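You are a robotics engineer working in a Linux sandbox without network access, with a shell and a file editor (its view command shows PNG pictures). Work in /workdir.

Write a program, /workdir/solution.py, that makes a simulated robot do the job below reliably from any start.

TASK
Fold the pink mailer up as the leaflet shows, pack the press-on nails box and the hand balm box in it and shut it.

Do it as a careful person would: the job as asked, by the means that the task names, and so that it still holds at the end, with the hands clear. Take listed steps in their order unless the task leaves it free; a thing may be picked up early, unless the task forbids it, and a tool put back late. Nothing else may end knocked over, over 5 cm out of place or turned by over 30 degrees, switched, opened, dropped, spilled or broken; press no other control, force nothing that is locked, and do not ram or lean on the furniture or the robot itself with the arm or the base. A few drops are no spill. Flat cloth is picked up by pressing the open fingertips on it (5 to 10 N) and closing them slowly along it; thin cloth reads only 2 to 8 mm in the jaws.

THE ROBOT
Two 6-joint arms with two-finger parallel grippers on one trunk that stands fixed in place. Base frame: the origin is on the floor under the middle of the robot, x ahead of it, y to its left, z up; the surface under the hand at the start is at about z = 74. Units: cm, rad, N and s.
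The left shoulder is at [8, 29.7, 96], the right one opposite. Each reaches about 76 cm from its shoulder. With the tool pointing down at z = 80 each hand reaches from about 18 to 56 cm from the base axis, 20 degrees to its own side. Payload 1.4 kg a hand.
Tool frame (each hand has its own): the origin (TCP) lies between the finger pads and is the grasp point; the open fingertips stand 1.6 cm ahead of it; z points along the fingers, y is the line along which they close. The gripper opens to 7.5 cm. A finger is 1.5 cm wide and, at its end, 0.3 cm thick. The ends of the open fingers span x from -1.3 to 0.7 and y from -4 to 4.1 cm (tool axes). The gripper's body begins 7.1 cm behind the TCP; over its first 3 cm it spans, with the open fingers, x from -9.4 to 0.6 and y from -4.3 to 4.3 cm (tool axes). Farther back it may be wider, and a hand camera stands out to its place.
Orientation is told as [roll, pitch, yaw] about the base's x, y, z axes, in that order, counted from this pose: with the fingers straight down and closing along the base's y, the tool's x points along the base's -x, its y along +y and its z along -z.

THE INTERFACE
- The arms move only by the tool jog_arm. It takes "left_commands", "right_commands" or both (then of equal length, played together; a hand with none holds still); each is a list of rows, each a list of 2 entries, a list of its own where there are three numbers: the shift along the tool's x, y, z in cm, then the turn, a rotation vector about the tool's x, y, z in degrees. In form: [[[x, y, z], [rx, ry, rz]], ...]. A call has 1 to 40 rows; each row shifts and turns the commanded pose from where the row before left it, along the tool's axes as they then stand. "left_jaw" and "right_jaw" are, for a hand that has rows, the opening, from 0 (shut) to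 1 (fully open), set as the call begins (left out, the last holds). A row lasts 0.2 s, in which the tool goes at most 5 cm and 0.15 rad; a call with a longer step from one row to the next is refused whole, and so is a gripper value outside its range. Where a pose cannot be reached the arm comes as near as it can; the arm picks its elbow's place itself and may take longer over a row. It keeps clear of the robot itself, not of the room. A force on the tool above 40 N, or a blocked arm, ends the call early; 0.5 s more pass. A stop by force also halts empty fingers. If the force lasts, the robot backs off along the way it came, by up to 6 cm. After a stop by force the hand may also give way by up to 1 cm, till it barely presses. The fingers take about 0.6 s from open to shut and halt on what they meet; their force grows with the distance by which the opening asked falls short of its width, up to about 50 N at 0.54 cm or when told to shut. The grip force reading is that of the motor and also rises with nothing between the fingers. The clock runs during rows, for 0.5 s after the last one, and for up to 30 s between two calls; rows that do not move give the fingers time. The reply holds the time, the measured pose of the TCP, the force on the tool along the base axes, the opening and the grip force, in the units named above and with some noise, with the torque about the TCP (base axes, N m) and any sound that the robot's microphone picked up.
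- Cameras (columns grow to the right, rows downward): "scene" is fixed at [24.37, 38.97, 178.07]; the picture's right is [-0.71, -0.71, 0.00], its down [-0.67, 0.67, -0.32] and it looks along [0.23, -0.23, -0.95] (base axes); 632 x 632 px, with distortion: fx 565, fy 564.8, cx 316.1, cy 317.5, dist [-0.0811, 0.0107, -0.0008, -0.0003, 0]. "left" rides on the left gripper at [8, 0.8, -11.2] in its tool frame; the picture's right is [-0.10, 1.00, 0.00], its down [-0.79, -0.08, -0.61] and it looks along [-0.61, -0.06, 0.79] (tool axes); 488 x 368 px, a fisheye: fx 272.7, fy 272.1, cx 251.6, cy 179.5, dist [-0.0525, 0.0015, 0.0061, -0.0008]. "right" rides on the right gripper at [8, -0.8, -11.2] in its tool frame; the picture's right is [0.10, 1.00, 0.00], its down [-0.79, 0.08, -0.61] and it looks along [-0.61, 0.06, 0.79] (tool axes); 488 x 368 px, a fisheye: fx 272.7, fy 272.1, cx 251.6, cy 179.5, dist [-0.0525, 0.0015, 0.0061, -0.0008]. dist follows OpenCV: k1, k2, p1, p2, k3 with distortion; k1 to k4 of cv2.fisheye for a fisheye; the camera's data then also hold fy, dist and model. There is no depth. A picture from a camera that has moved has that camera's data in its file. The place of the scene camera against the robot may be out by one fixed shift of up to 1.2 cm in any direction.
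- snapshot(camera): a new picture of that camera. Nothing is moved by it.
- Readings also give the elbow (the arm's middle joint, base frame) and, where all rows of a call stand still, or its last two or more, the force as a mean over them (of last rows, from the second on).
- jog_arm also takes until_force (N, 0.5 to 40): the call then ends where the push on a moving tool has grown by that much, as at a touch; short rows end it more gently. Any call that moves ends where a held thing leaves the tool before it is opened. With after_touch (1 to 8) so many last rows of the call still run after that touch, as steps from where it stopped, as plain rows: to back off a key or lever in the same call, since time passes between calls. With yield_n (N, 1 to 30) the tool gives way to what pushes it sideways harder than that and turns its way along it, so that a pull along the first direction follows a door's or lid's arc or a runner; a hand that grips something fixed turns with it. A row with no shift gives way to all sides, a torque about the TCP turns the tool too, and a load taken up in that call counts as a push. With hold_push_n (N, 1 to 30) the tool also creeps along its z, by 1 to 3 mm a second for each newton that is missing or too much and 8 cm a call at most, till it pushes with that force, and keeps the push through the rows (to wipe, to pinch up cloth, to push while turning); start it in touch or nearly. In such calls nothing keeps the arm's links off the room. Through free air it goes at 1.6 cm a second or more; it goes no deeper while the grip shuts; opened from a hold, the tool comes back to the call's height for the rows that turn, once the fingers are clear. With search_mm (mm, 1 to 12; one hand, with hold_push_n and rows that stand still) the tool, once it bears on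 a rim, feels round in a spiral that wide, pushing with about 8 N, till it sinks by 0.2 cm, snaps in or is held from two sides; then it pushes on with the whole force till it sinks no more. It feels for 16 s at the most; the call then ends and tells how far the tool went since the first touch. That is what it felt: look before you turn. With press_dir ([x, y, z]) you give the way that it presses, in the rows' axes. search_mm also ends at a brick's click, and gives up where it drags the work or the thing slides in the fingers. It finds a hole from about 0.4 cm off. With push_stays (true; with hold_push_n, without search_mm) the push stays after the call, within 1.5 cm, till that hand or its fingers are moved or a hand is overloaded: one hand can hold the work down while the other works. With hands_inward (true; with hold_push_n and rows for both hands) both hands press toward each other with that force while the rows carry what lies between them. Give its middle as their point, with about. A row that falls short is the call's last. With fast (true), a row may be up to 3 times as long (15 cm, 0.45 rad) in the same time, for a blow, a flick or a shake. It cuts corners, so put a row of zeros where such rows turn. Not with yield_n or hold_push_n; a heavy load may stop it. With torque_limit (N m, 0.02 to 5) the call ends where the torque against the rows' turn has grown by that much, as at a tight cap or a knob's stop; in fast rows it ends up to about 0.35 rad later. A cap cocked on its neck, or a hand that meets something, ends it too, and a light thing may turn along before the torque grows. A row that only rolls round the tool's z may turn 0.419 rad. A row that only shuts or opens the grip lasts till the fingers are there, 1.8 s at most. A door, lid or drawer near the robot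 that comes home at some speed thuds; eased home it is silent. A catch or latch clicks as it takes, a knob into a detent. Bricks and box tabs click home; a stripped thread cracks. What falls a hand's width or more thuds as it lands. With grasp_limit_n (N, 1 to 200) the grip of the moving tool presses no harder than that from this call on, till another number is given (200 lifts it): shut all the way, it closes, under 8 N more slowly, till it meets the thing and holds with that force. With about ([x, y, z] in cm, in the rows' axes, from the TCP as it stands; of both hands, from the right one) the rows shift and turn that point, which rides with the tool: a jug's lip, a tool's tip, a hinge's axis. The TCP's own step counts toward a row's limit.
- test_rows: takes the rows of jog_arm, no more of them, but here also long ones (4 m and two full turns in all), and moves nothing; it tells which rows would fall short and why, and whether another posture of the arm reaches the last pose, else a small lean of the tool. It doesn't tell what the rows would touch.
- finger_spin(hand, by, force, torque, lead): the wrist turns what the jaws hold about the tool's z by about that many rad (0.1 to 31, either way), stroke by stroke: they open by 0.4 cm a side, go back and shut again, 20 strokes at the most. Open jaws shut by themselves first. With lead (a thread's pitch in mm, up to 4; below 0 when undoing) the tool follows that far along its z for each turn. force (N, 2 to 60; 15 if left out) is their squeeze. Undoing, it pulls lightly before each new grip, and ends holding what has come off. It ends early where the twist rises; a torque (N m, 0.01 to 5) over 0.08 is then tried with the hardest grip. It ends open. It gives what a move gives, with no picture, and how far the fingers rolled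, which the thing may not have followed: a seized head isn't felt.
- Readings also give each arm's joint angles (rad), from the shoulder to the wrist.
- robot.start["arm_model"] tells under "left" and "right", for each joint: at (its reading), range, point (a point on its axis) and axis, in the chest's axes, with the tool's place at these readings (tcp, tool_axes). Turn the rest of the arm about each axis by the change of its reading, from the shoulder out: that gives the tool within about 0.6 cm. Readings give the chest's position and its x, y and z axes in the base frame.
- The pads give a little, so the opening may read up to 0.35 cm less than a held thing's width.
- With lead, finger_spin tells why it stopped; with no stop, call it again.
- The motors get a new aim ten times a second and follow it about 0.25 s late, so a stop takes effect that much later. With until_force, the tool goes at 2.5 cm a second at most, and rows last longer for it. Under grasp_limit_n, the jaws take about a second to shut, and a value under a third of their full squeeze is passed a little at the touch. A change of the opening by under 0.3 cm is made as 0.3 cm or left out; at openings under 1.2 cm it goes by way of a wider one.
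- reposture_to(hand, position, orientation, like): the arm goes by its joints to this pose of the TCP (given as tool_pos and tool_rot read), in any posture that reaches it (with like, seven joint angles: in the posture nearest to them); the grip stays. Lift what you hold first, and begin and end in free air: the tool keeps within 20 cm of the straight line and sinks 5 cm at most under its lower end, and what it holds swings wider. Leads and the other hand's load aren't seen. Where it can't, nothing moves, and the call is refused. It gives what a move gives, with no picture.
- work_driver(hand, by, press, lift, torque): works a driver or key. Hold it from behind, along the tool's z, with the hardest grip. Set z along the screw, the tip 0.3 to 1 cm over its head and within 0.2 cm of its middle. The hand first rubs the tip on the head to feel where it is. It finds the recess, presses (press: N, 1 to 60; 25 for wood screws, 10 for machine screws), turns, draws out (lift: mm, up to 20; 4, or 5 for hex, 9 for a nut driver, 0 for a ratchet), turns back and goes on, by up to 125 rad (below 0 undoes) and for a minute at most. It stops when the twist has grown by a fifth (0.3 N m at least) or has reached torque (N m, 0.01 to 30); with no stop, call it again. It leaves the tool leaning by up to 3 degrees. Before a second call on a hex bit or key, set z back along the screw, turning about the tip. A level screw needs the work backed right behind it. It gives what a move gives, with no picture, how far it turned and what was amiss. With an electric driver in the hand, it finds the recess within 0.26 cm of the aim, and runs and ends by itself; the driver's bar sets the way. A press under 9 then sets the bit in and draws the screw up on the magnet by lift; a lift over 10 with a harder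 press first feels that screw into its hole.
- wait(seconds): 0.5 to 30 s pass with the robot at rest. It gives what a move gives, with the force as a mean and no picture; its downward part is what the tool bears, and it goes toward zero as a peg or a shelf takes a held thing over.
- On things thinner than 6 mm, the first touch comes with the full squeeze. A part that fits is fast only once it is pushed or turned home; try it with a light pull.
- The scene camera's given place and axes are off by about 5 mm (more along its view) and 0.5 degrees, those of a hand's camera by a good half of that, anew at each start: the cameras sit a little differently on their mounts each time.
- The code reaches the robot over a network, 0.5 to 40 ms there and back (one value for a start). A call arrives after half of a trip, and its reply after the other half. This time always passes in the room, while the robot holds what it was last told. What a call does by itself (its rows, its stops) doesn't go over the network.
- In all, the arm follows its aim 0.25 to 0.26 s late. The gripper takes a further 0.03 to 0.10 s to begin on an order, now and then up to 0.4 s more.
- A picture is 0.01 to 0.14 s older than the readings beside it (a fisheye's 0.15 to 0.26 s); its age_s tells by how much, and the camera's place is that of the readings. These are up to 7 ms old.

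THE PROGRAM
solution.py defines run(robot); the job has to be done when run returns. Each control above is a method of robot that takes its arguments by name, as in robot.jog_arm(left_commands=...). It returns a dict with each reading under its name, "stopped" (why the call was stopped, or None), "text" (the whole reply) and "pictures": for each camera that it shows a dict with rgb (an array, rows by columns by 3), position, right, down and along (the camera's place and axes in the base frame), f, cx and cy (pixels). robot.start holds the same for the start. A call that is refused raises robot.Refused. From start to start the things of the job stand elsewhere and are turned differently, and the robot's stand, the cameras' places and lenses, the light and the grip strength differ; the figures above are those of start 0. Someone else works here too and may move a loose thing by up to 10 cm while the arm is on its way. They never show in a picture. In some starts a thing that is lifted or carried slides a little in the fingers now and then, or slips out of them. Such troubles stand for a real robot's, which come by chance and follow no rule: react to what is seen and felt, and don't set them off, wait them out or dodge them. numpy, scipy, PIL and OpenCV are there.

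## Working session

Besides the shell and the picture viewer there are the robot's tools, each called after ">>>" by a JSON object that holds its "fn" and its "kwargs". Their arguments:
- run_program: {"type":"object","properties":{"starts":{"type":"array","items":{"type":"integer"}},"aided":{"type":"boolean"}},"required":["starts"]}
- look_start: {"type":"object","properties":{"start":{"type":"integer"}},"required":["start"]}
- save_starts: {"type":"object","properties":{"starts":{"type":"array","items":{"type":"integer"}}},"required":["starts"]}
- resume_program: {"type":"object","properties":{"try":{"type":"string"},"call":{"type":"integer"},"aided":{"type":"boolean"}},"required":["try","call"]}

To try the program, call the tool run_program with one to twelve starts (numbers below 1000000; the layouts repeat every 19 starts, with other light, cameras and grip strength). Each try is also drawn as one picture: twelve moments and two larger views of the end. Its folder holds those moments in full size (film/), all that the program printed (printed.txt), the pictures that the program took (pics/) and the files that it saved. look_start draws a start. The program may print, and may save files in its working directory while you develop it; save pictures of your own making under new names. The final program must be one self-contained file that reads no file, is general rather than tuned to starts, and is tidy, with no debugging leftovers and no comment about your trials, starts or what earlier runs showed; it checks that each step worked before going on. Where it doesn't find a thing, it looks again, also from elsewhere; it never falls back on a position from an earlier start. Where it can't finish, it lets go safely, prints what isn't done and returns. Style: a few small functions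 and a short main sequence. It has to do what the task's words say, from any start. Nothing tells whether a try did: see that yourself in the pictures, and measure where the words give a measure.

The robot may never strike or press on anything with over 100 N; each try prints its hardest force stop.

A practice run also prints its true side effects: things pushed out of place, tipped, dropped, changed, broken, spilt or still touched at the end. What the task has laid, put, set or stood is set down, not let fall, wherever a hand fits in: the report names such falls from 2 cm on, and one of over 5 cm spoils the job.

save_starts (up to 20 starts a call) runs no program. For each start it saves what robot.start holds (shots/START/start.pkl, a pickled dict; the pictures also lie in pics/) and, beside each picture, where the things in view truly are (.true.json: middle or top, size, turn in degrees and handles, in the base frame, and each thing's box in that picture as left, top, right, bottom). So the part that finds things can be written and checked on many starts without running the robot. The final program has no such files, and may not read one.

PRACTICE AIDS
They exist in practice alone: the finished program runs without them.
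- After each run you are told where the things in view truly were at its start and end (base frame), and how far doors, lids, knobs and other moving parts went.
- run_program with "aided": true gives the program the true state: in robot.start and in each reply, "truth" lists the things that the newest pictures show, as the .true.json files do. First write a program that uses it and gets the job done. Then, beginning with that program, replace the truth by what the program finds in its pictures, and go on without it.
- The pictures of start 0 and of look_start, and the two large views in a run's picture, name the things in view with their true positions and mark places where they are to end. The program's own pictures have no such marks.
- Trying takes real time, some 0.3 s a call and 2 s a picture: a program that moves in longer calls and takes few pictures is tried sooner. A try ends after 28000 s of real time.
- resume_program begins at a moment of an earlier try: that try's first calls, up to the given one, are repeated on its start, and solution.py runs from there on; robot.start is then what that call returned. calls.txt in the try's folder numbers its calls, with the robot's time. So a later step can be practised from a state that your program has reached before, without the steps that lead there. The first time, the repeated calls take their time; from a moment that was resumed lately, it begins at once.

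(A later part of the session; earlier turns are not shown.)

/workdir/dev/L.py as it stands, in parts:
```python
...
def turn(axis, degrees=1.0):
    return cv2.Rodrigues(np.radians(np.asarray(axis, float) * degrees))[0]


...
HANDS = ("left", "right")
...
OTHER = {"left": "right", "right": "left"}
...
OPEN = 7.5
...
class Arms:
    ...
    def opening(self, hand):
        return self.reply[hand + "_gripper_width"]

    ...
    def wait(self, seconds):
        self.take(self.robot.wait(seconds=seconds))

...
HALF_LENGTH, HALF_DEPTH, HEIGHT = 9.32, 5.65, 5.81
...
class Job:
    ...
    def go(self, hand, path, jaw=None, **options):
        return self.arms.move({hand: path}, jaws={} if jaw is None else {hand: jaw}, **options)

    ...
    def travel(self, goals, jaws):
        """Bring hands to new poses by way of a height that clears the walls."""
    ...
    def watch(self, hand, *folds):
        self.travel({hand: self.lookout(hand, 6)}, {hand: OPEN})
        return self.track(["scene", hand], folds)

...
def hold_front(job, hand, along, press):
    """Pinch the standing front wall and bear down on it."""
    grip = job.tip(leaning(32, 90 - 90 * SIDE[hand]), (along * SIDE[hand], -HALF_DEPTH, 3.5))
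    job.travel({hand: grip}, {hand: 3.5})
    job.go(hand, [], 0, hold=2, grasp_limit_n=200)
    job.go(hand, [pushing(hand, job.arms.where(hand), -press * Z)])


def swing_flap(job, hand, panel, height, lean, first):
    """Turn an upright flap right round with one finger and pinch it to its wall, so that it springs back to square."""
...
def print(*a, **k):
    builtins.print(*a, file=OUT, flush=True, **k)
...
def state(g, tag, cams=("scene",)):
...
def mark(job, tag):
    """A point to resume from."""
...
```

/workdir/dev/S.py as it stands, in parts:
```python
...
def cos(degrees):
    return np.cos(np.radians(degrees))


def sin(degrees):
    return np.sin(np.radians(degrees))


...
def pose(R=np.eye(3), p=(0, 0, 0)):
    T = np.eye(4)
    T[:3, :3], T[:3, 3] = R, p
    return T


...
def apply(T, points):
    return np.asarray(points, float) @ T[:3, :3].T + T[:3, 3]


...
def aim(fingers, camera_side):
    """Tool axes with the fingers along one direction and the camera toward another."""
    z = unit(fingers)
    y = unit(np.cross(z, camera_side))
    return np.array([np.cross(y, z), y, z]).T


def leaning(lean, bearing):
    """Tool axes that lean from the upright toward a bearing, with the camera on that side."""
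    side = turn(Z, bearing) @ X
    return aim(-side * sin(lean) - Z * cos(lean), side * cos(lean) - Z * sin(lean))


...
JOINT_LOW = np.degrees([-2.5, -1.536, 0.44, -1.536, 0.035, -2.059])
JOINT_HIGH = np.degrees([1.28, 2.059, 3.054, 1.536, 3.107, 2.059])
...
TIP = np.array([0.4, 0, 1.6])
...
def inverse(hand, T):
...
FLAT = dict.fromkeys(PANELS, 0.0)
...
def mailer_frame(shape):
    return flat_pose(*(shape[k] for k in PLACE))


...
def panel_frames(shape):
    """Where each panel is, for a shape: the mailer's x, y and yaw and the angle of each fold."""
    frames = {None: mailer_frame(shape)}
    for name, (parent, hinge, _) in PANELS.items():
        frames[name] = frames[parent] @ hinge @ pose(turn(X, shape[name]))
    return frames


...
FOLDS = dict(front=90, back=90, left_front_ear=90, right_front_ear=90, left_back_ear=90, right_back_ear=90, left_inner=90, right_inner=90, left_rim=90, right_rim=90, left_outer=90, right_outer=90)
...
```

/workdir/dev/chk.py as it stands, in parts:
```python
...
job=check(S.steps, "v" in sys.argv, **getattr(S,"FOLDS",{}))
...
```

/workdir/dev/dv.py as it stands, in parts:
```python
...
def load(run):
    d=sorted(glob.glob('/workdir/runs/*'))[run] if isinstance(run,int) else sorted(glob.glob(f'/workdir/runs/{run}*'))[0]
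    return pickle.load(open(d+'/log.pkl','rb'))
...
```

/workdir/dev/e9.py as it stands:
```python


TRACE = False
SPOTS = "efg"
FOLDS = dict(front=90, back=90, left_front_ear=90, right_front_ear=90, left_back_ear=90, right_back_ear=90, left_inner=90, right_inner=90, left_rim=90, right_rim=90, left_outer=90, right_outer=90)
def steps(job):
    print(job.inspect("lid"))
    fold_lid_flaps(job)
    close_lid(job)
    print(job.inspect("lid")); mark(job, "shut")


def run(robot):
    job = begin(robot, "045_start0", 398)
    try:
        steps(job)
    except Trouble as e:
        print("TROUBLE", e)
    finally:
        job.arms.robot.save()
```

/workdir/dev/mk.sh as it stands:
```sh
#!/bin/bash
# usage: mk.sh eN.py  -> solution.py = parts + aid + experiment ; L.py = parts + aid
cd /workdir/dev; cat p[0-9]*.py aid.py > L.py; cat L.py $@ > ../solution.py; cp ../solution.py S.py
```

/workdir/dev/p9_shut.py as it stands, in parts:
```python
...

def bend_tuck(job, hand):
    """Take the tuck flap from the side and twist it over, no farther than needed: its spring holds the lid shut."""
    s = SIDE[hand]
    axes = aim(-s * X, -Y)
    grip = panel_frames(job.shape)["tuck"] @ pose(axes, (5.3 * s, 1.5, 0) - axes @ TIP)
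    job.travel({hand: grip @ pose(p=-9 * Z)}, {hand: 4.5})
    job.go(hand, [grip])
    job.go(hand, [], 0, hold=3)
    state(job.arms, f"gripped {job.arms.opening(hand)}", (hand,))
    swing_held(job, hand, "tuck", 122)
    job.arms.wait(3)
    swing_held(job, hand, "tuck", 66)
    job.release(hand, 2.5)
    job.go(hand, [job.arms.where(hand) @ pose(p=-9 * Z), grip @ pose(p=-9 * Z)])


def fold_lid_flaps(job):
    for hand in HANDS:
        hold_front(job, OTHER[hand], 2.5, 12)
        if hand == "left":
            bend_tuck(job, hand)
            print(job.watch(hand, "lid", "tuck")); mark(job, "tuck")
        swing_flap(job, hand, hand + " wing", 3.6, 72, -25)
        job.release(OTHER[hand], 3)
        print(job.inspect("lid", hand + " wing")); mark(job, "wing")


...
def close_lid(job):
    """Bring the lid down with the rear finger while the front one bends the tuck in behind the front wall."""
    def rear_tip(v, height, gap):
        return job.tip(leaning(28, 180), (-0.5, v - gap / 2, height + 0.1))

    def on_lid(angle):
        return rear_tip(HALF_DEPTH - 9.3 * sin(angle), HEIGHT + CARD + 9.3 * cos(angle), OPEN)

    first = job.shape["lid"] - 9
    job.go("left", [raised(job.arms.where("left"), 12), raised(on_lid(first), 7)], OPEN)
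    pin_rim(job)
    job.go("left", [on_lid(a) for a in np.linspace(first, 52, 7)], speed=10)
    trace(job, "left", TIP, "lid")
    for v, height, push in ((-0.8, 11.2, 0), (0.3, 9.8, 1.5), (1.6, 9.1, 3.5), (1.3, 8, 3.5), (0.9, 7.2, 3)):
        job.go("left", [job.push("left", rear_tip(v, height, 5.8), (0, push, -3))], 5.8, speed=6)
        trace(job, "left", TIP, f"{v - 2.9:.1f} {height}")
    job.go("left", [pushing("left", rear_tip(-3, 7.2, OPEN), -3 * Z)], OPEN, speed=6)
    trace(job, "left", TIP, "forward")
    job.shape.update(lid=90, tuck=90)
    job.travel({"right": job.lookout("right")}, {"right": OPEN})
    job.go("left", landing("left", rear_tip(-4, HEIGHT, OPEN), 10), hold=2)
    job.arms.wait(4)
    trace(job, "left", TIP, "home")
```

```bash
cd /workdir && cat dev/aid.py dev/dry.py dev/chk.py dev/ov.py o.sh
```

```text
import builtins, pickle, copy, sys, traceback
OUT = open("out.txt", "w") if "robot_dev" not in sys.modules else sys.stdout
def print(*a, **k):
    builtins.print(*a, file=OUT, flush=True, **k)
np.set_printoptions(precision=2, suppress=True, linewidth=200)
SHORT = {"front wall": "F", "back wall": "B", "right outer wall": "Ro", "left outer wall": "Lo", "right wall top": "Rt", "left wall top": "Lt",
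         "right inner wall": "Ri", "left inner wall": "Li", "right front ear": "RF", "left front ear": "LF", "right back ear": "RB", "left back ear": "LB",
         "lid": "lid", "left lid wing": "Lw", "right lid wing": "Rw", "tuck flap": "T"}
def truth(r):
    ang, M, info = {}, None, None
    for t in r.get("truth") or []:
        if t["name"] == "pink mailer":
            M = flat_pose(*t["centre"][:2], t["yaw"]); info = (t["centre"], t["yaw"], t["tilt"])
        elif "now" in t:
            ang[SHORT[t["name"][12:]]] = t["now"]
    return M, ang, info
class Spy:
    """Logs every call with its reply."""
    def __init__(self, robot):
        self._robot, self.log, self.start, self.Refused, self.arms, self.tag, self.extra = robot, [], robot.start, robot.Refused, None, "", None
    def __getattr__(self, name):
        def call(**kw):
            f = sys._getframe(1); names = []
            while f and f.f_code.co_name != "run":
                names.append(f.f_code.co_name); f = f.f_back
            r = getattr(self._robot, name)(**kw)
            a = self.arms
            st = copy.deepcopy({k: v for k, v in vars(a).items() if k not in ("robot", "reply", "heard")}) if a else None
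            self.log.append(dict(tag=self.tag or ">".join([n for n in names[::-1] if n[0] != "<"][:3]), name=name, r=r, arms=st, extra=copy.deepcopy(self.extra()) if self.extra else None))
            if r.get("stopped") or "out of reach" in r.get("text", ""):
                print("!! call", len(self.log), r.get("stopped"), [(k, r[k]) for k in r if "reach" in k])
            for line in r.get("text", "").split("\n"):
                if any(w in line for w in ("click", "sound", "hear", "thud")): print("   SOUND at call", len(self.log), line)
            return r
        return call
    def save(self):
        pickle.dump(self.log, open("log.pkl", "wb"))
def begin(robot, run=None, n=0):
    spy = Spy(robot)
    if run:
        old = pickle.load(open(f"/workdir/runs/{run}/log.pkl", "rb"))[:n]
        spy.start = [e["r"] for e in old if "left_tool_pos" in e["r"]][-1]
        spy.log = [dict(e, r={k: v for k, v in e["r"].items() if k != "pictures"}) for e in old]
    spy.arms = g = Arms(spy)
    if run: vars(g).update(copy.deepcopy(old[-1]["arms"]))
    return g
def state(g, tag, cams=("scene",)):
    A = {}; M = I = None
    g.robot.tag = tag
    for c in cams:
        m, ang, info = truth(g.robot.snapshot(camera=c)); A.update(ang)
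        if m is not None: M, I = m, info
    g.robot.tag = ""
    print("##", len(g.robot.log), f"t={g.reply['time_s']}", tag, I, " ".join(f"{k}={A[k]:.0f}" for k in SHORT.values() if k in A and abs(A[k]) > 0.6))
    return M, A
def show(g, s, tag=""):
    M, C = g.where(s), g.goal[s]
    print("  ", len(g.robot.log), tag, s[0], "goal", C[:3, 3].round(1), "err", (M[:3, 3] - C[:3, 3]).round(2), "dq", (inverse(s, M) - inverse(s, C)).round(1), "F", g.reply[s + "_ft_force"], "w", g.opening(s))
def begin(robot, run=None, n=0):
    spy = Spy(robot)
    if run:
        old = pickle.load(open(f"/workdir/runs/{run}/log.pkl", "rb"))
        spy.start = pickle.load(open(f"/workdir/runs/{run}/start.pkl", "rb"))
    pickle.dump(spy.start, open("start.pkl", "wb"))
    job = Job(spy); spy.arms = job.arms
    spy.extra = lambda: ({k: v for k, v in vars(job).items() if k not in ("arms", "eyes")}, {k: v for k, v in vars(job.eyes).items() if k not in ("arms", "robot")})
    if run:
        spy.log = [dict(e, r={k: v for k, v in e["r"].items() if k != "pictures"}) for e in old[:n]]
        job.arms.reply = [e["r"] for e in old[:n] if "left_tool_pos" in e["r"]][-1]
        vars(job.arms).update(copy.deepcopy(old[n - 1]["arms"]))
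        vars(job).update(old[n - 1]["extra"][0]); vars(job.eyes).update(old[n - 1]["extra"][1])
    return job
def mark(job, tag):
    """A point to resume from."""
    spy = job.arms.robot
    spy.log[-1]["extra"] = copy.deepcopy(spy.extra()); spy.log[-1]["arms"] = copy.deepcopy({k: v for k, v in vars(job.arms).items() if k not in ("robot", "reply", "heard")})
    A = {}; I = None
    for e in spy.log[::-1]:
        if e["name"] != "snapshot":
            if A: break
            continue
        _, ang, info = truth(e["r"]); A = {**ang, **A}; I = I or info
    print("@@", len(spy.log), f"t={job.arms.reply['time_s']}", tag, "| est", " ".join(f"{job.shape[k]:.1f}" for k in PLACE), " ".join(f"{k}={job.shape[NAME[k]]:.0f}" for k in A if abs(job.shape[NAME[k]] - A[k]) > 8 or k == "B" and A[k] > 1), "| true", I, " ".join(f"{k}={A[k]:.0f}" for k in SHORT.values() if k in A and abs(A[k]) > 0.6))
NAME={"F":"front","B":"back","lid":"lid","T":"tuck"}
for c_,s_ in (("L","left"),("R","right")):
    NAME.update({c_+"o":s_+" outer",c_+"t":s_+" rim",c_+"i":s_+" inner",c_+"F":s_+" front ear",c_+"B":s_+" back ear",c_+"w":s_+" wing"})
def felt(g, h, tip=TIP):
    q = inverse(h, g.where(h))
    tau = np.radians(inverse(h, g.sent[h]) - inverse(h, g.read_pose(h)) - JOINT_LAG * g.drive[h] + JOINT_SAG) * JOINT_STIFFNESS
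    J = np.array([(apply(forward(h, q + dq), tip) - apply(forward(h, q - dq), tip)) / np.radians(200) for dq in np.eye(6)])
    wgt = 1 / (JOINT_LAG * JOINT_STIFFNESS)
    return np.linalg.lstsq(J * wgt[:, None], tau * wgt, rcond=None)[0]
def probe(job, h, c, panel, tag=""):
    g = job.arms; W = g.where(h); f = c.finger * [1, g.opening(h) / 2 / abs(c.finger[1]), 1]
    _, A, I = truth(g.robot.snapshot(camera=h))
    print("  ", len(g.robot.log), h[0], panel, tag, "out", (apply(inv(c.frame) @ W, f) + Z * CARD / 2)[1:], "in", (apply(inv(c.frame) @ W, f * [1, -1, 1]) + Z * CARD / 2)[1:], "F", (c.frame[:3, :3].T @ felt(g, h, f)).round(0)[1:],
          "w", g.opening(h), g.reply[h + "_finger_force"], [v for k, v in A.items() if NAME[k] == panel], I and I[0][:2])
TRACE = True
def trace(job, h, tip=TIP, tag=""):
    if not TRACE and "lead" in tag: return
    g = job.arms; _, A, I = truth(g.robot.snapshot(camera=h)); old = getattr(g.robot, "_last", None) if "_last" in vars(g.robot) else {}
    print("    .", len(g.robot.log), h[0], apply(inv(mailer_frame(job.shape)) @ g.where(h), tip).round(1), tag, " ".join(f"{k}={v:.0f}" for k, v in A.items() if abs(v - old.get(k, 0)) > 1.5), I and (*I[0], *I[1:]) if I and I != old.get("I") else "")
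    g.robot._last = {**old, **{k: v for k, v in A.items() if abs(v - old.get(k, 0)) > 1.5}, "I": I or old.get("I")}
def boxes(job, box, camera, score, misses):
    t = [t for t in job.arms.robot.log[-1]["r"].get("truth") or [] if t["name"] == box.name]
    print("   box", len(job.arms.robot.log), camera, box.colour, f"{score:.2f} {(misses < 2.5).mean():.2f}", box.frame[:3, 3].round(1), round(turn_vector(box.frame[:3, :3])[2]) % 180, "| true", t and (t[0]["centre"], t[0]["yaw"] % 180, t[0]["tilt"]))
"""Kinematic dry run: job = dry(spot, folds); call steps; prints per move: joint room, hand-hand gap, table/plate clearance, card hits."""
import robot_dev, sys
import S
from S import *
from scipy.spatial import cKDTree
def hand_points(hand, w):
    P, tag = [], []
    for b in np.arange(0, 8.8, 0.5):
        x0 = np.interp(b, [0, 5, 6.5], [-.55, -5.3, -9.4]); th = np.interp(b, [0, 7.3], [.3, 2.85])
        for x in np.linspace(x0, .6, int((.6 - x0) / .5) + 2):
            for s in (-1, 1):
                for t in np.linspace(0, th, int(th / .6) + 2):
                    P.append((x, s * (w / 2 + t), 1.6 - b)); tag.append("tip" if b < 1.1 else "fing")
    for x in np.arange(-9.4, .7, 1):
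        for y in np.linspace(-4.3, 4.3, 9):
            for z in (-7.1, -8.1, -9.1, -10.1): P.append((x, y, z)); tag.append("body")
    for a in range(0, 360, 20):
        for z in np.arange(-10, -20.1, -1): P.append((-4.4 + 3.1 * cos(a), 3.1 * sin(a), z)); tag.append("motor")
        for e in range(-75, 76, 25): P.append((8 + 1.9 * cos(a) * cos(e), -.8 * SIDE[hand] + 1.9 * sin(a) * cos(e), -11.6 + 1.9 * sin(e))); tag.append("cam")
    for t in np.linspace(0, 1, 16): P.append((-1.5 + 9.5 * t, 0, -13 + 1.4 * t)); tag.append("cam")
    return np.array(P), np.array(tag)
def card_hits(P, tag, shape, margin=0.0):
    out = {}
    for n, F in panel_frames(shape).items():
        if n is None: continue
        Q = apply(inv(F), P); o = np.array(PANELS[n][2], np.float32)
        near = np.nonzero((abs(Q[:, 2]) < 0.27) & (Q[:, 0] > o[:, 0].min() - margin) & (Q[:, 0] < o[:, 0].max() + margin) & (Q[:, 1] > o[:, 1].min() - margin) & (Q[:, 1] < o[:, 1].max() + margin) & ((tag != "tip") | (P[:, 2] > TABLE + 1)))[0]
        if abs(F[2, 2]) > .99 and F[2, 3] < TABLE + .5: continue
        for i in near:
            d = cv2.pointPolygonTest(o, (float(Q[i, 0]), float(Q[i, 1])), True)
            if d > -margin: out[n + ":" + tag[i]] = max(out.get(n + ":" + tag[i], -9), d)
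    return out
class Fake:
    Refused = ValueError
    def __init__(self):
        self.start = pickle.load(open("/workdir/shots/8/start.pkl", "rb")); self.r = dict(self.start); self.t = 0; self.log = []; self.verbose = True; self.was = None; self.worst = {}
        self.T = {h: pose(Rotation.from_euler("xyz", self.r[h + "_tool_rot"]).as_matrix() @ DOWN, self.r[h + "_tool_pos"]) for h in HANDS}; self.w = dict.fromkeys(HANDS, 7.5); self.trace = []
    def reply(self):
        r = dict(self.r, time_s=round(self.t, 1), stopped=None, text="click")
        for h, T in self.T.items():
            r[h + "_tool_pos"], r[h + "_tool_rot"], r[h + "_gripper_width"] = T[:3, 3], Rotation.from_matrix(T[:3, :3] @ DOWN).as_euler("xyz"), max(self.w[h], .25)
        return r
    def wait(self, seconds): self.t += seconds; return self.reply()
    def reposture_to(self, hand, position, orientation):
        self.T[hand] = pose(Rotation.from_euler("xyz", orientation).as_matrix() @ DOWN, position); self.t += 1.5; return self.reply()
    def jog_arm(self, **kw):
        n = max(len(kw.get(h + "_commands", [])) for h in HANDS); self.t += .2 * n + .5
        wide = {h: hand_points(h, self.w[h])[0] for h in HANDS}
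        for h in HANDS:
            if h + "_jaw" in kw:
                assert h + "_commands" in kw and 0 <= kw[h + "_jaw"] <= 1
                self.w[h] = 5.1 if kw.get("grasp_limit_n") == 7.9 else 7.5 * kw[h + "_jaw"]
        H = {h: hand_points(h, self.w[h]) for h in HANDS}; m = {}; hits = {}
        def low(k, v): m[k] = min(m.get(k, 99), v)
        for k in range(n):
            P = {}
            for h in HANDS:
                if h + "_commands" in kw:
                    p, r = kw[h + "_commands"][k]; assert norm(p) <= 5 and norm(r) <= 8.59
                    self.T[h] = self.T[h] @ pose(turn(r), p)
                P[h] = apply(self.T[h], H[h][0]); tag = H[h][1]
                if h + "_commands" in kw:
                    low("table", P[h][(tag != "tip") & (tag != "fing"), 2].min() - TABLE)
                    Q = np.vstack([P[h], apply(self.T[h], wide[h])]); low("plate", np.maximum(Q[:, 0] - 15, Q[:, 2] - 84.5).min())
                for key, d in card_hits(P[h], tag, self.job.shape, .4).items() if h + '_commands' in kw or self.job.shape != self.was else ():
                    key = h[0].upper() + ">" + key; hits[key] = max(hits.get(key, (-9, 0)), (round(d, 1), k))
            low("hands", cKDTree(P["left"][::2]).query(P["right"][::2])[0].min())
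            self.trace.append((dict(self.T), dict(self.w), dict(self.job.shape)))
        m.update(self.room); self.room.clear(); self.was = dict(self.job.shape)
        f = sys._getframe(1); names = []
        while f:
            if f.f_code.co_name not in ("move", "go", "<module>"): names.append(f"{f.f_code.co_name}:{f.f_lineno - f.f_code.co_firstlineno}")
            f = f.f_back
        lim = dict(table=1, plate=1.8, hands=2.2); names = [x for x in names[::-1] if not x.startswith(("run:", "check:", "<"))]
        where = ">".join(names[-3:] if names and names[-1].startswith("travel") else names[-2:]).replace(">travel:5", "T"); self.seen[where] = self.seen.get(where, 0) + (where != getattr(self, "last", 0)); self.last = where
        rec = REPORT.setdefault((where, self.seen[where]), {"#": len(self.trace)})
        for k, v in m.items():
            if v < lim.get(k, 4) and (k == "table") == self.nominal: rec[k] = min(rec.get(k, (99,)), (round(v, 1), self.name))
        for k, v in hits.items():
            if self.nominal and v[0] > -0.25 and (self.verbose or not k.endswith("tip")) and not (k.endswith("fing") and k[:-4] + "tip" in hits and not self.verbose): rec[k] = max(rec.get(k, (-9,)), (v[0], self.name + str(v[1])))
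        return self.reply()
def dry(spot, verbose=True, **folds):
    R = Fake(); job = R.job = Job(R); R.verbose = verbose; R.room = {}
    job.shape.update(zip(PLACE, spot)); job.shape.update({k.replace("_", " "): v for k, v in folds.items()})
    old = job.arms.command
    def command(h, T):
        q = inverse(h, T); room = np.minimum(q - JOINT_LOW, JOINT_HIGH - q); k = f"{h[0]}J{room.argmin() + 1}"
        R.room[k] = min(R.room.get(k, 99), room.min() - 10 * norm((forward(h, q) - T)[:3, 3])); return old(h, T)
    job.arms.command = command
    job.arms.where = lambda h: UNPUSH.get(job.arms.goal[h].round(3).tobytes(), job.arms.goal[h])
    def see_box(job, box, camera):
        inside = norm((job.arms.goal["right"] - mailer_frame(job.shape))[:2, 3]) < 4
        box.frame = mailer_frame(job.shape) if inside else flat_pose(*getattr(S, "BOXES", dict(purple=(57, -14.2, 16), green=(54.5, -5.2, 16)))[box.colour], 74.8); return True
    S.see_box = see_box; S.holding = lambda *a: True
    job.track = lambda *a, **k: 1.0
    S.trace = S.mark = S.show = S.probe = lambda *a, **k: 0
    S.state = lambda *a, **k: (None, {})
    for h, s in SIDE.items(): job.arms.reposture(h, job.tip(aim((-.3 * s, .3, -1), (s, -1, 0)), (12 * s, 0, 10)))
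    R.seen, R.nominal, R.name = {}, False, ""
    return job
def draw(items, eyes=((-60, 0, 20), (0, -60, 12), (0.1, 0, 60)), path="/workdir/v/a.png", scale=8, size=(400, 300), centre=(0, 3, 6)):
    """items: list of (T dict, w dict, shape); orthographic views from base-frame directions."""
    rows = []
    for T, w, shape in items:
        ims = []
        for e in eyes:
            f = unit(e); r = unit(np.cross(Z, f)); u = np.cross(f, r); c = apply(mailer_frame(shape), centre)
            px = lambda P: np.round(np.c_[(P - c) @ r * scale + size[0] / 2, size[1] / 2 - (P - c) @ u * scale]).astype(np.int32)
            im = np.full((size[1], size[0], 3), 255, np.uint8)
            for h in T:
                for x, y in px(apply(T[h], hand_points(h, w[h])[0])): cv2.circle(im, (int(x), int(y)), 1, (220, 160, 100) if h == "left" else (120, 200, 120), -1)
            for n, F in panel_frames(shape).items():
                if n: cv2.polylines(im, [px(apply(F, EDGES[n]))], True, (120, 0, 220), 1, cv2.LINE_AA)
            ims.append(im)
        rows.append(np.hstack(ims))
    cv2.imwrite(path, np.vstack(rows))

REPORT = {}; UNPUSH = {}; LAG = S.JOINT_LAG
ALL = dict(a=(35.5, 8, -87), b=(34.4, 22, -94), c=(37, 16, -82), d=(34.3, 17, -79), e=(33.5, 15, -90), f=(35, 16.5, -86), g=(32, 13.5, -94))
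def check(program, verbose=False, spots=getattr(S, "SPOTS", "abcd"), **folds):
    real, loud = S.pushing, S.print; S.print = lambda *a, **k: None
    for name in spots:
        for nominal in (False, True):
            S.JOINT_LAG = LAG * (not nominal)
            S.pushing = (lambda h, T, *a: T) if nominal else lambda h, T, *a: (P := real(h, T, *a), UNPUSH.update({P.round(3).tobytes(): T}))[0]
            job = dry(ALL[name], verbose, **folds); job.arms.robot.nominal, job.arms.robot.name = nominal, name; job.arms.robot.save = lambda: 0
            program(job)
    S.pushing, S.print = real, loud
    for (where, k), rec in REPORT.items():
        if len(rec) > 1: print(f"#{rec.pop('#')} {where}({k})", " ".join(f"{key}={v[0]}{v[1]}" for key, v in rec.items()))
    print("time", round(job.arms.robot.t)); REPORT.clear()
    return job
from dry import *
job=check(S.steps, "v" in sys.argv, **getattr(S,"FOLDS",{}))
n=[int(a) for a in sys.argv[1:] if a.isdigit()]
if n: draw([job.arms.robot.trace[k-1] for k in n])
"""ov.py RUN cols scale idx... : logged pictures with the estimated model (blue) and hand tips (green)"""
from dv import *
L=load(sys.argv[1]); cols=int(sys.argv[2]); k=float(sys.argv[3]); ims=[]
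def logged_view(e):
    c=list(e['r']['pictures'])[0]; v=View(e['r']['pictures'][c]); J,E=e['extra']
    if c=='scene': v.frame=nudged(v.frame,E['scene_error'])
    else: v.frame=forward(c,inverse(c,v.frame@inv(E['mount'][c]))+e['arms']['offset'][c])@pose(p=E['shift'][c])@E['mount'][c]
    return c,v
for a in sys.argv[4:]:
    i=int(a.rstrip('n'))-1; e=L[i]; c,v=logged_view(e)
    nxt=[x for x in L[i:] if x['name']!='snapshot']
    sh=(nxt[0] if nxt else e)['extra'][0]['shape']
    im=overlay(v,[] if a.endswith('n') else mailer_faces(sh,v.frame[:3,3]),k=2 if c=='scene' else 1)
    if c=='scene':
        x,y=(v.pixels(apply(mailer_frame(sh),(0,4,2)))*2).astype(int); x=np.clip(x,244,im.shape[1]-244); y=np.clip(y,184,im.shape[0]-184); im=im[y-184:y+184,x-244:x+244].copy()
    cv2.putText(im,f"{i+1} {c}",(5,18),0,.6,(0,255,255),2); ims.append(cv2.resize(im,(int(488*k),int(368*k)),interpolation=cv2.INTER_AREA))
grid(ims,cols)
#!/bin/bash
for f in runs/$1*/out.txt; do echo "== $f"; sed -e 's/left /l/g; s/right /r/g; s/front ear/FE/g; s/back ear/BE/g; s/  */ /g; s/, 74\.[12]\]/]/; s/hand out of reach, approached as far as the arm can//' $f | grep -vE "${2:-^$}" | cut -c1-${3:-220}; done
```

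View /workdir/runs/045_start0/film.png

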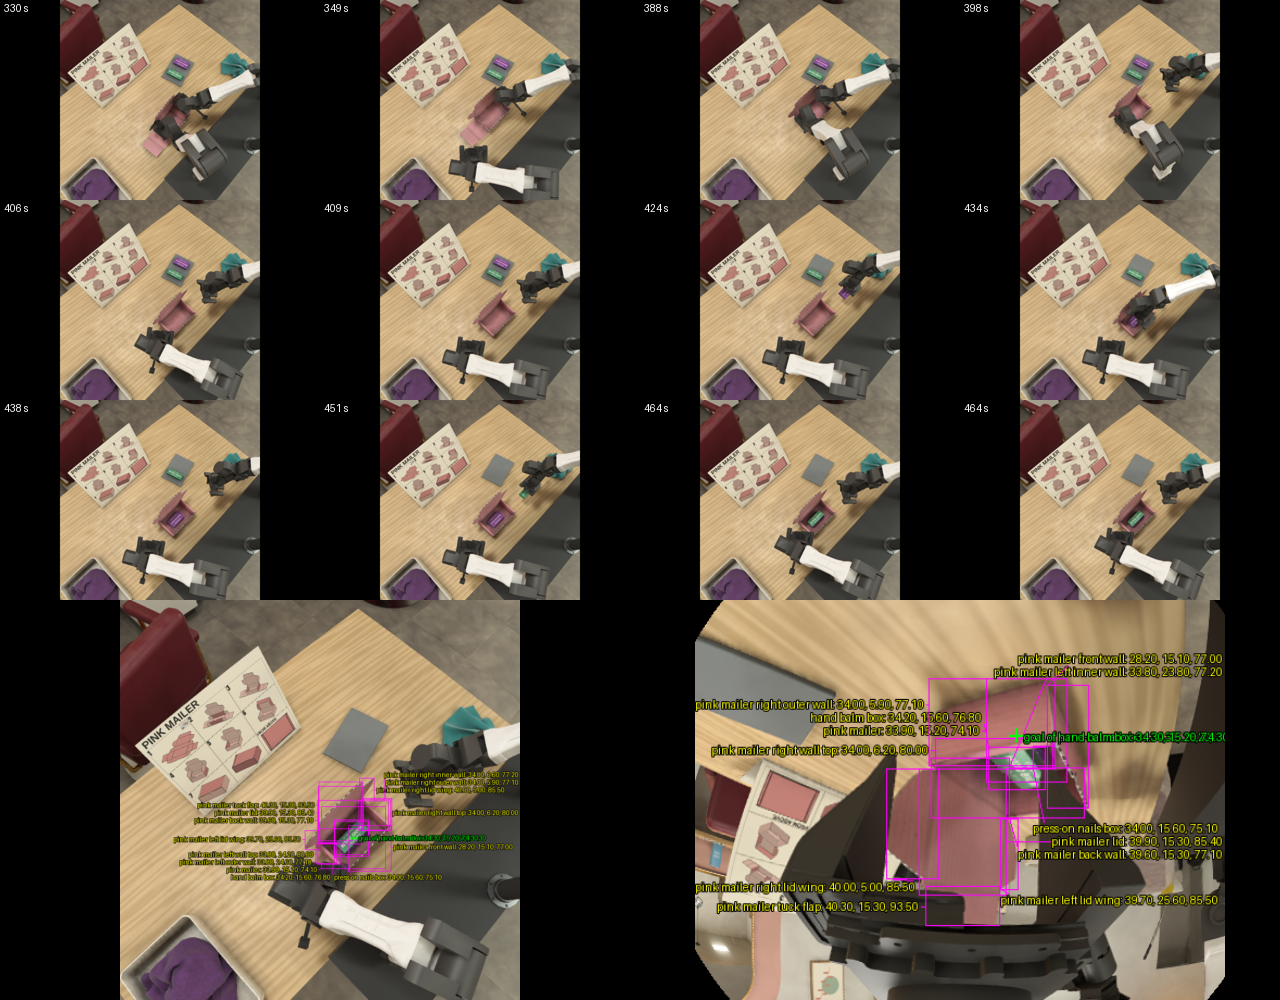

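```bash
cd /workdir/dev && python3 - <<'E'
import re
s=open('p9_shut.py').read()
s=s.replace('''    for hand in HANDS:
        hold_front(job, OTHER[hand], 2.5, 12)
        if hand == "left":
            bend_tuck(job, hand)
            print(job.watch(hand, "lid", "tuck")); mark(job, "tuck")
        swing_flap(job, hand, hand + " wing", 3.6, 72, -25)''','''    for hand, lean in (("left", 54), ("right", 72)):
        hold_front(job, OTHER[hand], 2.5, 12)
        if hand == "right":
            bend_tuck(job, hand)
            print(job.watch(hand, "lid", "tuck")); mark(job, "tuck")
        swing_flap(job, hand, hand + " wing", 3.6, lean, -25)''')
open('p9_shut.py','w').write(s)
E
./mk.sh e9.py && python3 chk.py
```

```text
#34 fold_lid_flaps:6>swing_flap:9(1) L>left wing:body=-0.2g9
#37 fold_lid_flaps:6>swing_flap:11(1) L>tuck:fing=2.0g2 L>left wing:fing=2.3g2 L>left wing:body=0.1g2
#110 bend_tuck:9>swing_held:4(1) rJ4=-11.3g R>right wing:fing=1.1g21 rJ6=-4.0f
#121 bend_tuck:11>swing_held:4(1) rJ4=-10.8g R>right wing:fing=0.9g0 rJ6=1.1f
#122 bend_tuck:12>release:1(1) rJ4=0.5g
#124 bend_tuck:12>release:2(1) rJ4=0.5g
#136 fold_lid_flaps:4>bend_tuck:13(1) rJ4=-9.0g
#171 fold_lid_flaps:6>swing_flap:11(2) R>right wing:fing=2.3g2
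#231 steps:3>close_lid:14(1) L>tuck:fing=2.5g1 L>tuck:body=2.4g1 L>tuck:motor=-0.2g0
#247 steps:3>close_lid:16(1) L>tuck:fing=2.5g0 L>tuck:body=0.3g0
#268 steps:3>close_lid:20(1) plate=1.0g
time 101
```

```bash
cd /workdir/dev && cat > t7.py <<'E'
import robot_dev
from S import *
F={k.replace("_"," "):v for k,v in FOLDS.items()}
def room(h,T):
    q=inverse(h,T); r=np.minimum(q-JOINT_LOW,JOINT_HIGH-q); return r.min(), r.argmin()+1
for x in (33.5,35.5):
  for y in (15,19):
    for yaw in (-84,-90,-96):
        sh={**FLAT,**F,'x':x,'y':y,'yaw':yaw}; out=[]
        for inc in (-10,0,10):
            axes=aim((-cos(inc),-sin(inc),0),Z)
            rs=[room('right',panel_frames({**sh,'tuck':a})['tuck']@pose(axes,(5.3,1.5,0)-axes@TIP)) for a in (0,40,80,122)]
            axes=aim((-cos(inc),-sin(inc),0),-Y)
            rs=[room('right',panel_frames({**sh,'tuck':a})['tuck']@pose(axes,(5.3,1.5,0)-axes@TIP)) for a in (0,40,80,122)]
            out.append(f"inc{inc}:"+",".join(f"{r:.0f}j{j}" for r,j in rs))
        for lean in (54,60):
            axes=leaning(lean,180); r=room('left',mailer_frame(sh)@pose(axes,(-5.6,5.5,9.6)-axes@TIP)); out.append(f"L{lean}:{r[0]:.0f}j{r[1]}")
        print(x,y,yaw,*out)
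E
python3 t7.py
```

```text
33.5 15 -84 inc-10:-8j4,-11j4,2j4,-19j6 inc0:24j4,16j4,6j4,-4j6 inc10:27j5,35j4,7j4,-15j4 L54:29j6 L60:24j6
33.5 15 -90 inc-10:-8j4,-10j4,0j4,-14j6 inc0:21j4,13j4,2j4,-4j4 inc10:34j5,31j4,4j4,-18j4 L54:21j6 L60:14j6
33.5 15 -96 inc-10:-9j4,-10j4,-3j4,-11j6 inc0:17j4,10j4,-1j4,-8j4 inc10:38j1,27j4,1j4,-20j4 L54:13j6 L60:6j6
33.5 19 -84 inc-10:-1j4,-3j4,8j4,-16j6 inc0:27j4,19j4,10j4,-4j6 inc10:31j5,31j1,11j4,-9j4 L54:17j6 L60:10j6
33.5 19 -90 inc-10:-2j4,-3j4,5j4,-12j6 inc0:24j4,16j4,7j4,-4j6 inc10:35j1,29j1,8j4,-11j4 L54:9j6 L60:2j6
33.5 19 -96 inc-10:-3j4,-4j4,2j4,-10j6 inc0:21j4,14j4,4j4,-4j6 inc10:33j1,26j1,6j4,-13j4 L54:3j6 L60:-5j6
35.5 15 -84 inc-10:-6j4,-10j4,5j4,-21j6 inc0:23j5,18j4,9j4,-4j6 inc10:26j5,35j5,9j4,-12j4 L54:29j6 L60:25j6
35.5 15 -90 inc-10:-6j4,-8j4,3j4,-15j6 inc0:23j4,15j4,5j4,-4j6 inc10:32j5,33j4,6j4,-15j4 L54:21j6 L60:15j6
35.5 15 -96 inc-10:-6j4,-8j4,0j4,-12j6 inc0:20j4,12j4,2j4,-5j4 inc10:39j5,29j4,4j4,-17j4 L54:13j6 L60:7j6
35.5 19 -84 inc-10:1j4,-1j4,10j4,-17j6 inc0:27j5,22j4,13j4,-4j6 inc10:30j5,33j1,13j4,-6j4 L54:18j6 L60:12j6
35.5 19 -90 inc-10:0j4,-1j4,8j4,-13j6 inc0:26j4,19j4,9j4,-4j6 inc10:36j5,31j1,11j4,-8j4 L54:10j6 L60:3j6
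35.5 19 -96 inc-10:-1j4,-2j4,5j4,-11j6 inc0:23j4,16j4,7j4,-4j6 inc10:35j1,28j1,8j4,-11j4 L54:3j6 L60:-4j6
```

```bash
cd /workdir/dev && cat > t7.py <<'E'
import robot_dev, json, glob
from S import *
F={k.replace("_"," "):v for k,v in FOLDS.items()}
def room(h,T):
    q=inverse(h,T); r=np.minimum(q-JOINT_LOW,JOINT_HIGH-q); return r.min(), r.argmin()+1
for x,y,yaw in ((33.5,15,-90),(32,13.5,-94),(35,16.5,-86),(33.5,11,-90)):
  for top in (65,75):
        sh={**FLAT,**F,'x':x,'y':y,'yaw':yaw,'lid':-4}; out=[]
        for inc in (10,20,30):
            axes=aim((-cos(inc),-sin(inc),0),-Y)
            P=lambda a: panel_frames({**sh,'tuck':a})['tuck']@pose(axes,(4,2.3,0)-axes@TIP)
            rs=[room('right',pose(p=apply(P(a),TIP)-apply(P(min(a,top)),TIP))@P(min(a,top))) for a in (0,40,top,125)]
            out.append(f"inc{inc}:"+",".join(f"{r:.0f}j{j}" for r,j in rs))
        print(x,y,yaw,top,*out)
for n in range(19):
    T=json.load(open(glob.glob(f'/workdir/shots/{n}/pics/*scene*.true.json')[0]))
    T=T if isinstance(T,list) else T.get('things',T)
    print(n,[(t['name'][:8],t.get('centre') or t.get('top'),t['size'],t.get('yaw')) for t in T if 'tub' in t['name'] or 'bin' in t['name'] or 'tote' in t['name']])
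E
python3 t7.py
```

```text
33.5 15 -90 65 inc10:33j5,33j1,19j4,14j4 inc20:37j1,29j1,25j1,22j4 inc30:35j1,25j1,20j1,20j1
33.5 15 -90 75 inc10:33j5,33j1,12j4,8j4 inc20:37j1,29j1,17j4,12j4 inc30:35j1,25j1,18j1,18j4
32 13.5 -94 65 inc10:37j5,31j4,14j4,8j4 inc20:37j1,27j1,22j1,17j4 inc30:35j1,23j1,17j1,17j1
32 13.5 -94 75 inc10:37j5,31j4,7j4,2j4 inc20:37j1,27j1,13j4,8j4 inc30:35j1,23j1,15j1,14j4
35 16.5 -86 65 inc10:29j5,34j1,24j4,19j4 inc20:34j5,31j1,27j1,26j4 inc30:35j1,27j1,22j1,22j1
35 16.5 -86 75 inc10:29j5,34j1,17j4,13j4 inc20:34j5,31j1,21j4,17j4 inc30:35j1,27j1,21j1,21j1
33.5 11 -90 65 inc10:29j5,34j4,16j4,10j4 inc20:34j5,34j1,24j4,18j4 inc30:39j1,30j1,24j1,24j1
33.5 11 -90 75 inc10:29j5,34j4,8j4,3j4 inc20:34j5,34j1,13j4,8j4 inc30:39j1,30j1,18j4,13j4
0 []
1 []
2 []
3 []
4 []
5 []
6 []
7 []
8 []
9 []
10 []
11 []
12 []
13 []
14 []
15 []
16 []
17 []
18 []
```

```bash
cd /workdir/dev && python3 - <<'E'
import json,glob
for n in range(19):
    T=json.load(open(glob.glob(f'/workdir/shots/{n}/pics/*scene*.true.json')[0]))
    T=T if isinstance(T,list) else T.get('things',T)
    if n==0: print([t['name'] for t in T if 'mailer' not in t['name']])
    print(n,[(t.get('centre'),t['size'],t.get('yaw')) for t in T if 'mailer' not in t['name'] and (t.get('centre') or [0,0])[1]>45])
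E
```

```text
['press-on nails box', 'hand balm box', 'guest towel']
0 []
1 []
2 []
3 []
4 []
5 []
6 []
7 []
8 []
9 []
10 []
11 []
12 []
13 []
14 []
15 []
16 []
17 []
18 []
```

```bash
cd /workdir/dev && python3 - <<'E'
s=open('p9_shut.py').read()
a=s.index('def bend_tuck'); b=s.index('def fold_lid_flaps')
s=s[:a]+'''def bend_tuck(job):
    """Twist the tuck flap forward in the right hand, then press it on past square with the upper finger."""
    def at(angle, gap):
        axes = (frame @ pose(turn(X, min(angle, 70)) @ aim((-cos(20), -sin(20), 0), -Y)))[:3, :3]
        return pose(axes, apply(frame, (4.3, 2.8 * cos(angle), 2.8 * sin(angle))) - axes @ (TIP - gap / 2 * Y))

    frame = panel_frames({**job.shape, "tuck": 0})["tuck"]
    job.travel({"right": at(0, 0) @ pose(p=-10 * Z)}, {"right": 5})
    job.go("right", [at(0, 0)])
    job.go("right", [], 0, hold=3)
    state(job.arms, f"gripped {job.arms.opening('right')}", ("right",))
    frame = panel_frames({**job.shape, "lid": -5, "tuck": 0})["tuck"]
    job.go("right", [at(angle, 0) for angle in range(0, 71, 14)])
    state(job.arms, f"twisted", ("right",))
    job.go("right", [at(angle, 4) for angle in (72, 85, 100, 115, 132)], 4, speed=6)
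    job.arms.wait(3)
    state(job.arms, f"pressed", ("right",))
    job.shape["tuck"] = 65
    job.go("right", [at(100, 4), at(65, 0), at(65, 0) @ pose(p=-10 * Z)])


'''+s[b:]
s=s.replace("bend_tuck(job, hand)","bend_tuck(job)")
s=s.replace("rear_tip(-4, HEIGHT, OPEN), 10)","rear_tip(-3.2, HEIGHT, OPEN), 10)")
open('p9_shut.py','w').write(s)
E
./mk.sh e9.py && python3 chk.py
```

```text
#34 fold_lid_flaps:6>swing_flap:9(1) L>left wing:body=-0.2g9
#37 fold_lid_flaps:6>swing_flap:11(1) L>tuck:fing=2.0g2 L>left wing:fing=2.3g2 L>left wing:body=0.1g2
#147 fold_lid_flaps:6>swing_flap:11(2) R>right wing:fing=2.3g2
#207 steps:3>close_lid:14(1) L>tuck:fing=2.5g1 L>tuck:body=2.2g1 L>tuck:motor=-0.2g0
#223 steps:3>close_lid:16(1) L>tuck:fing=2.5g0 L>tuck:body=0.3g0
#244 steps:3>close_lid:20(1) plate=1.8g
time 95
```

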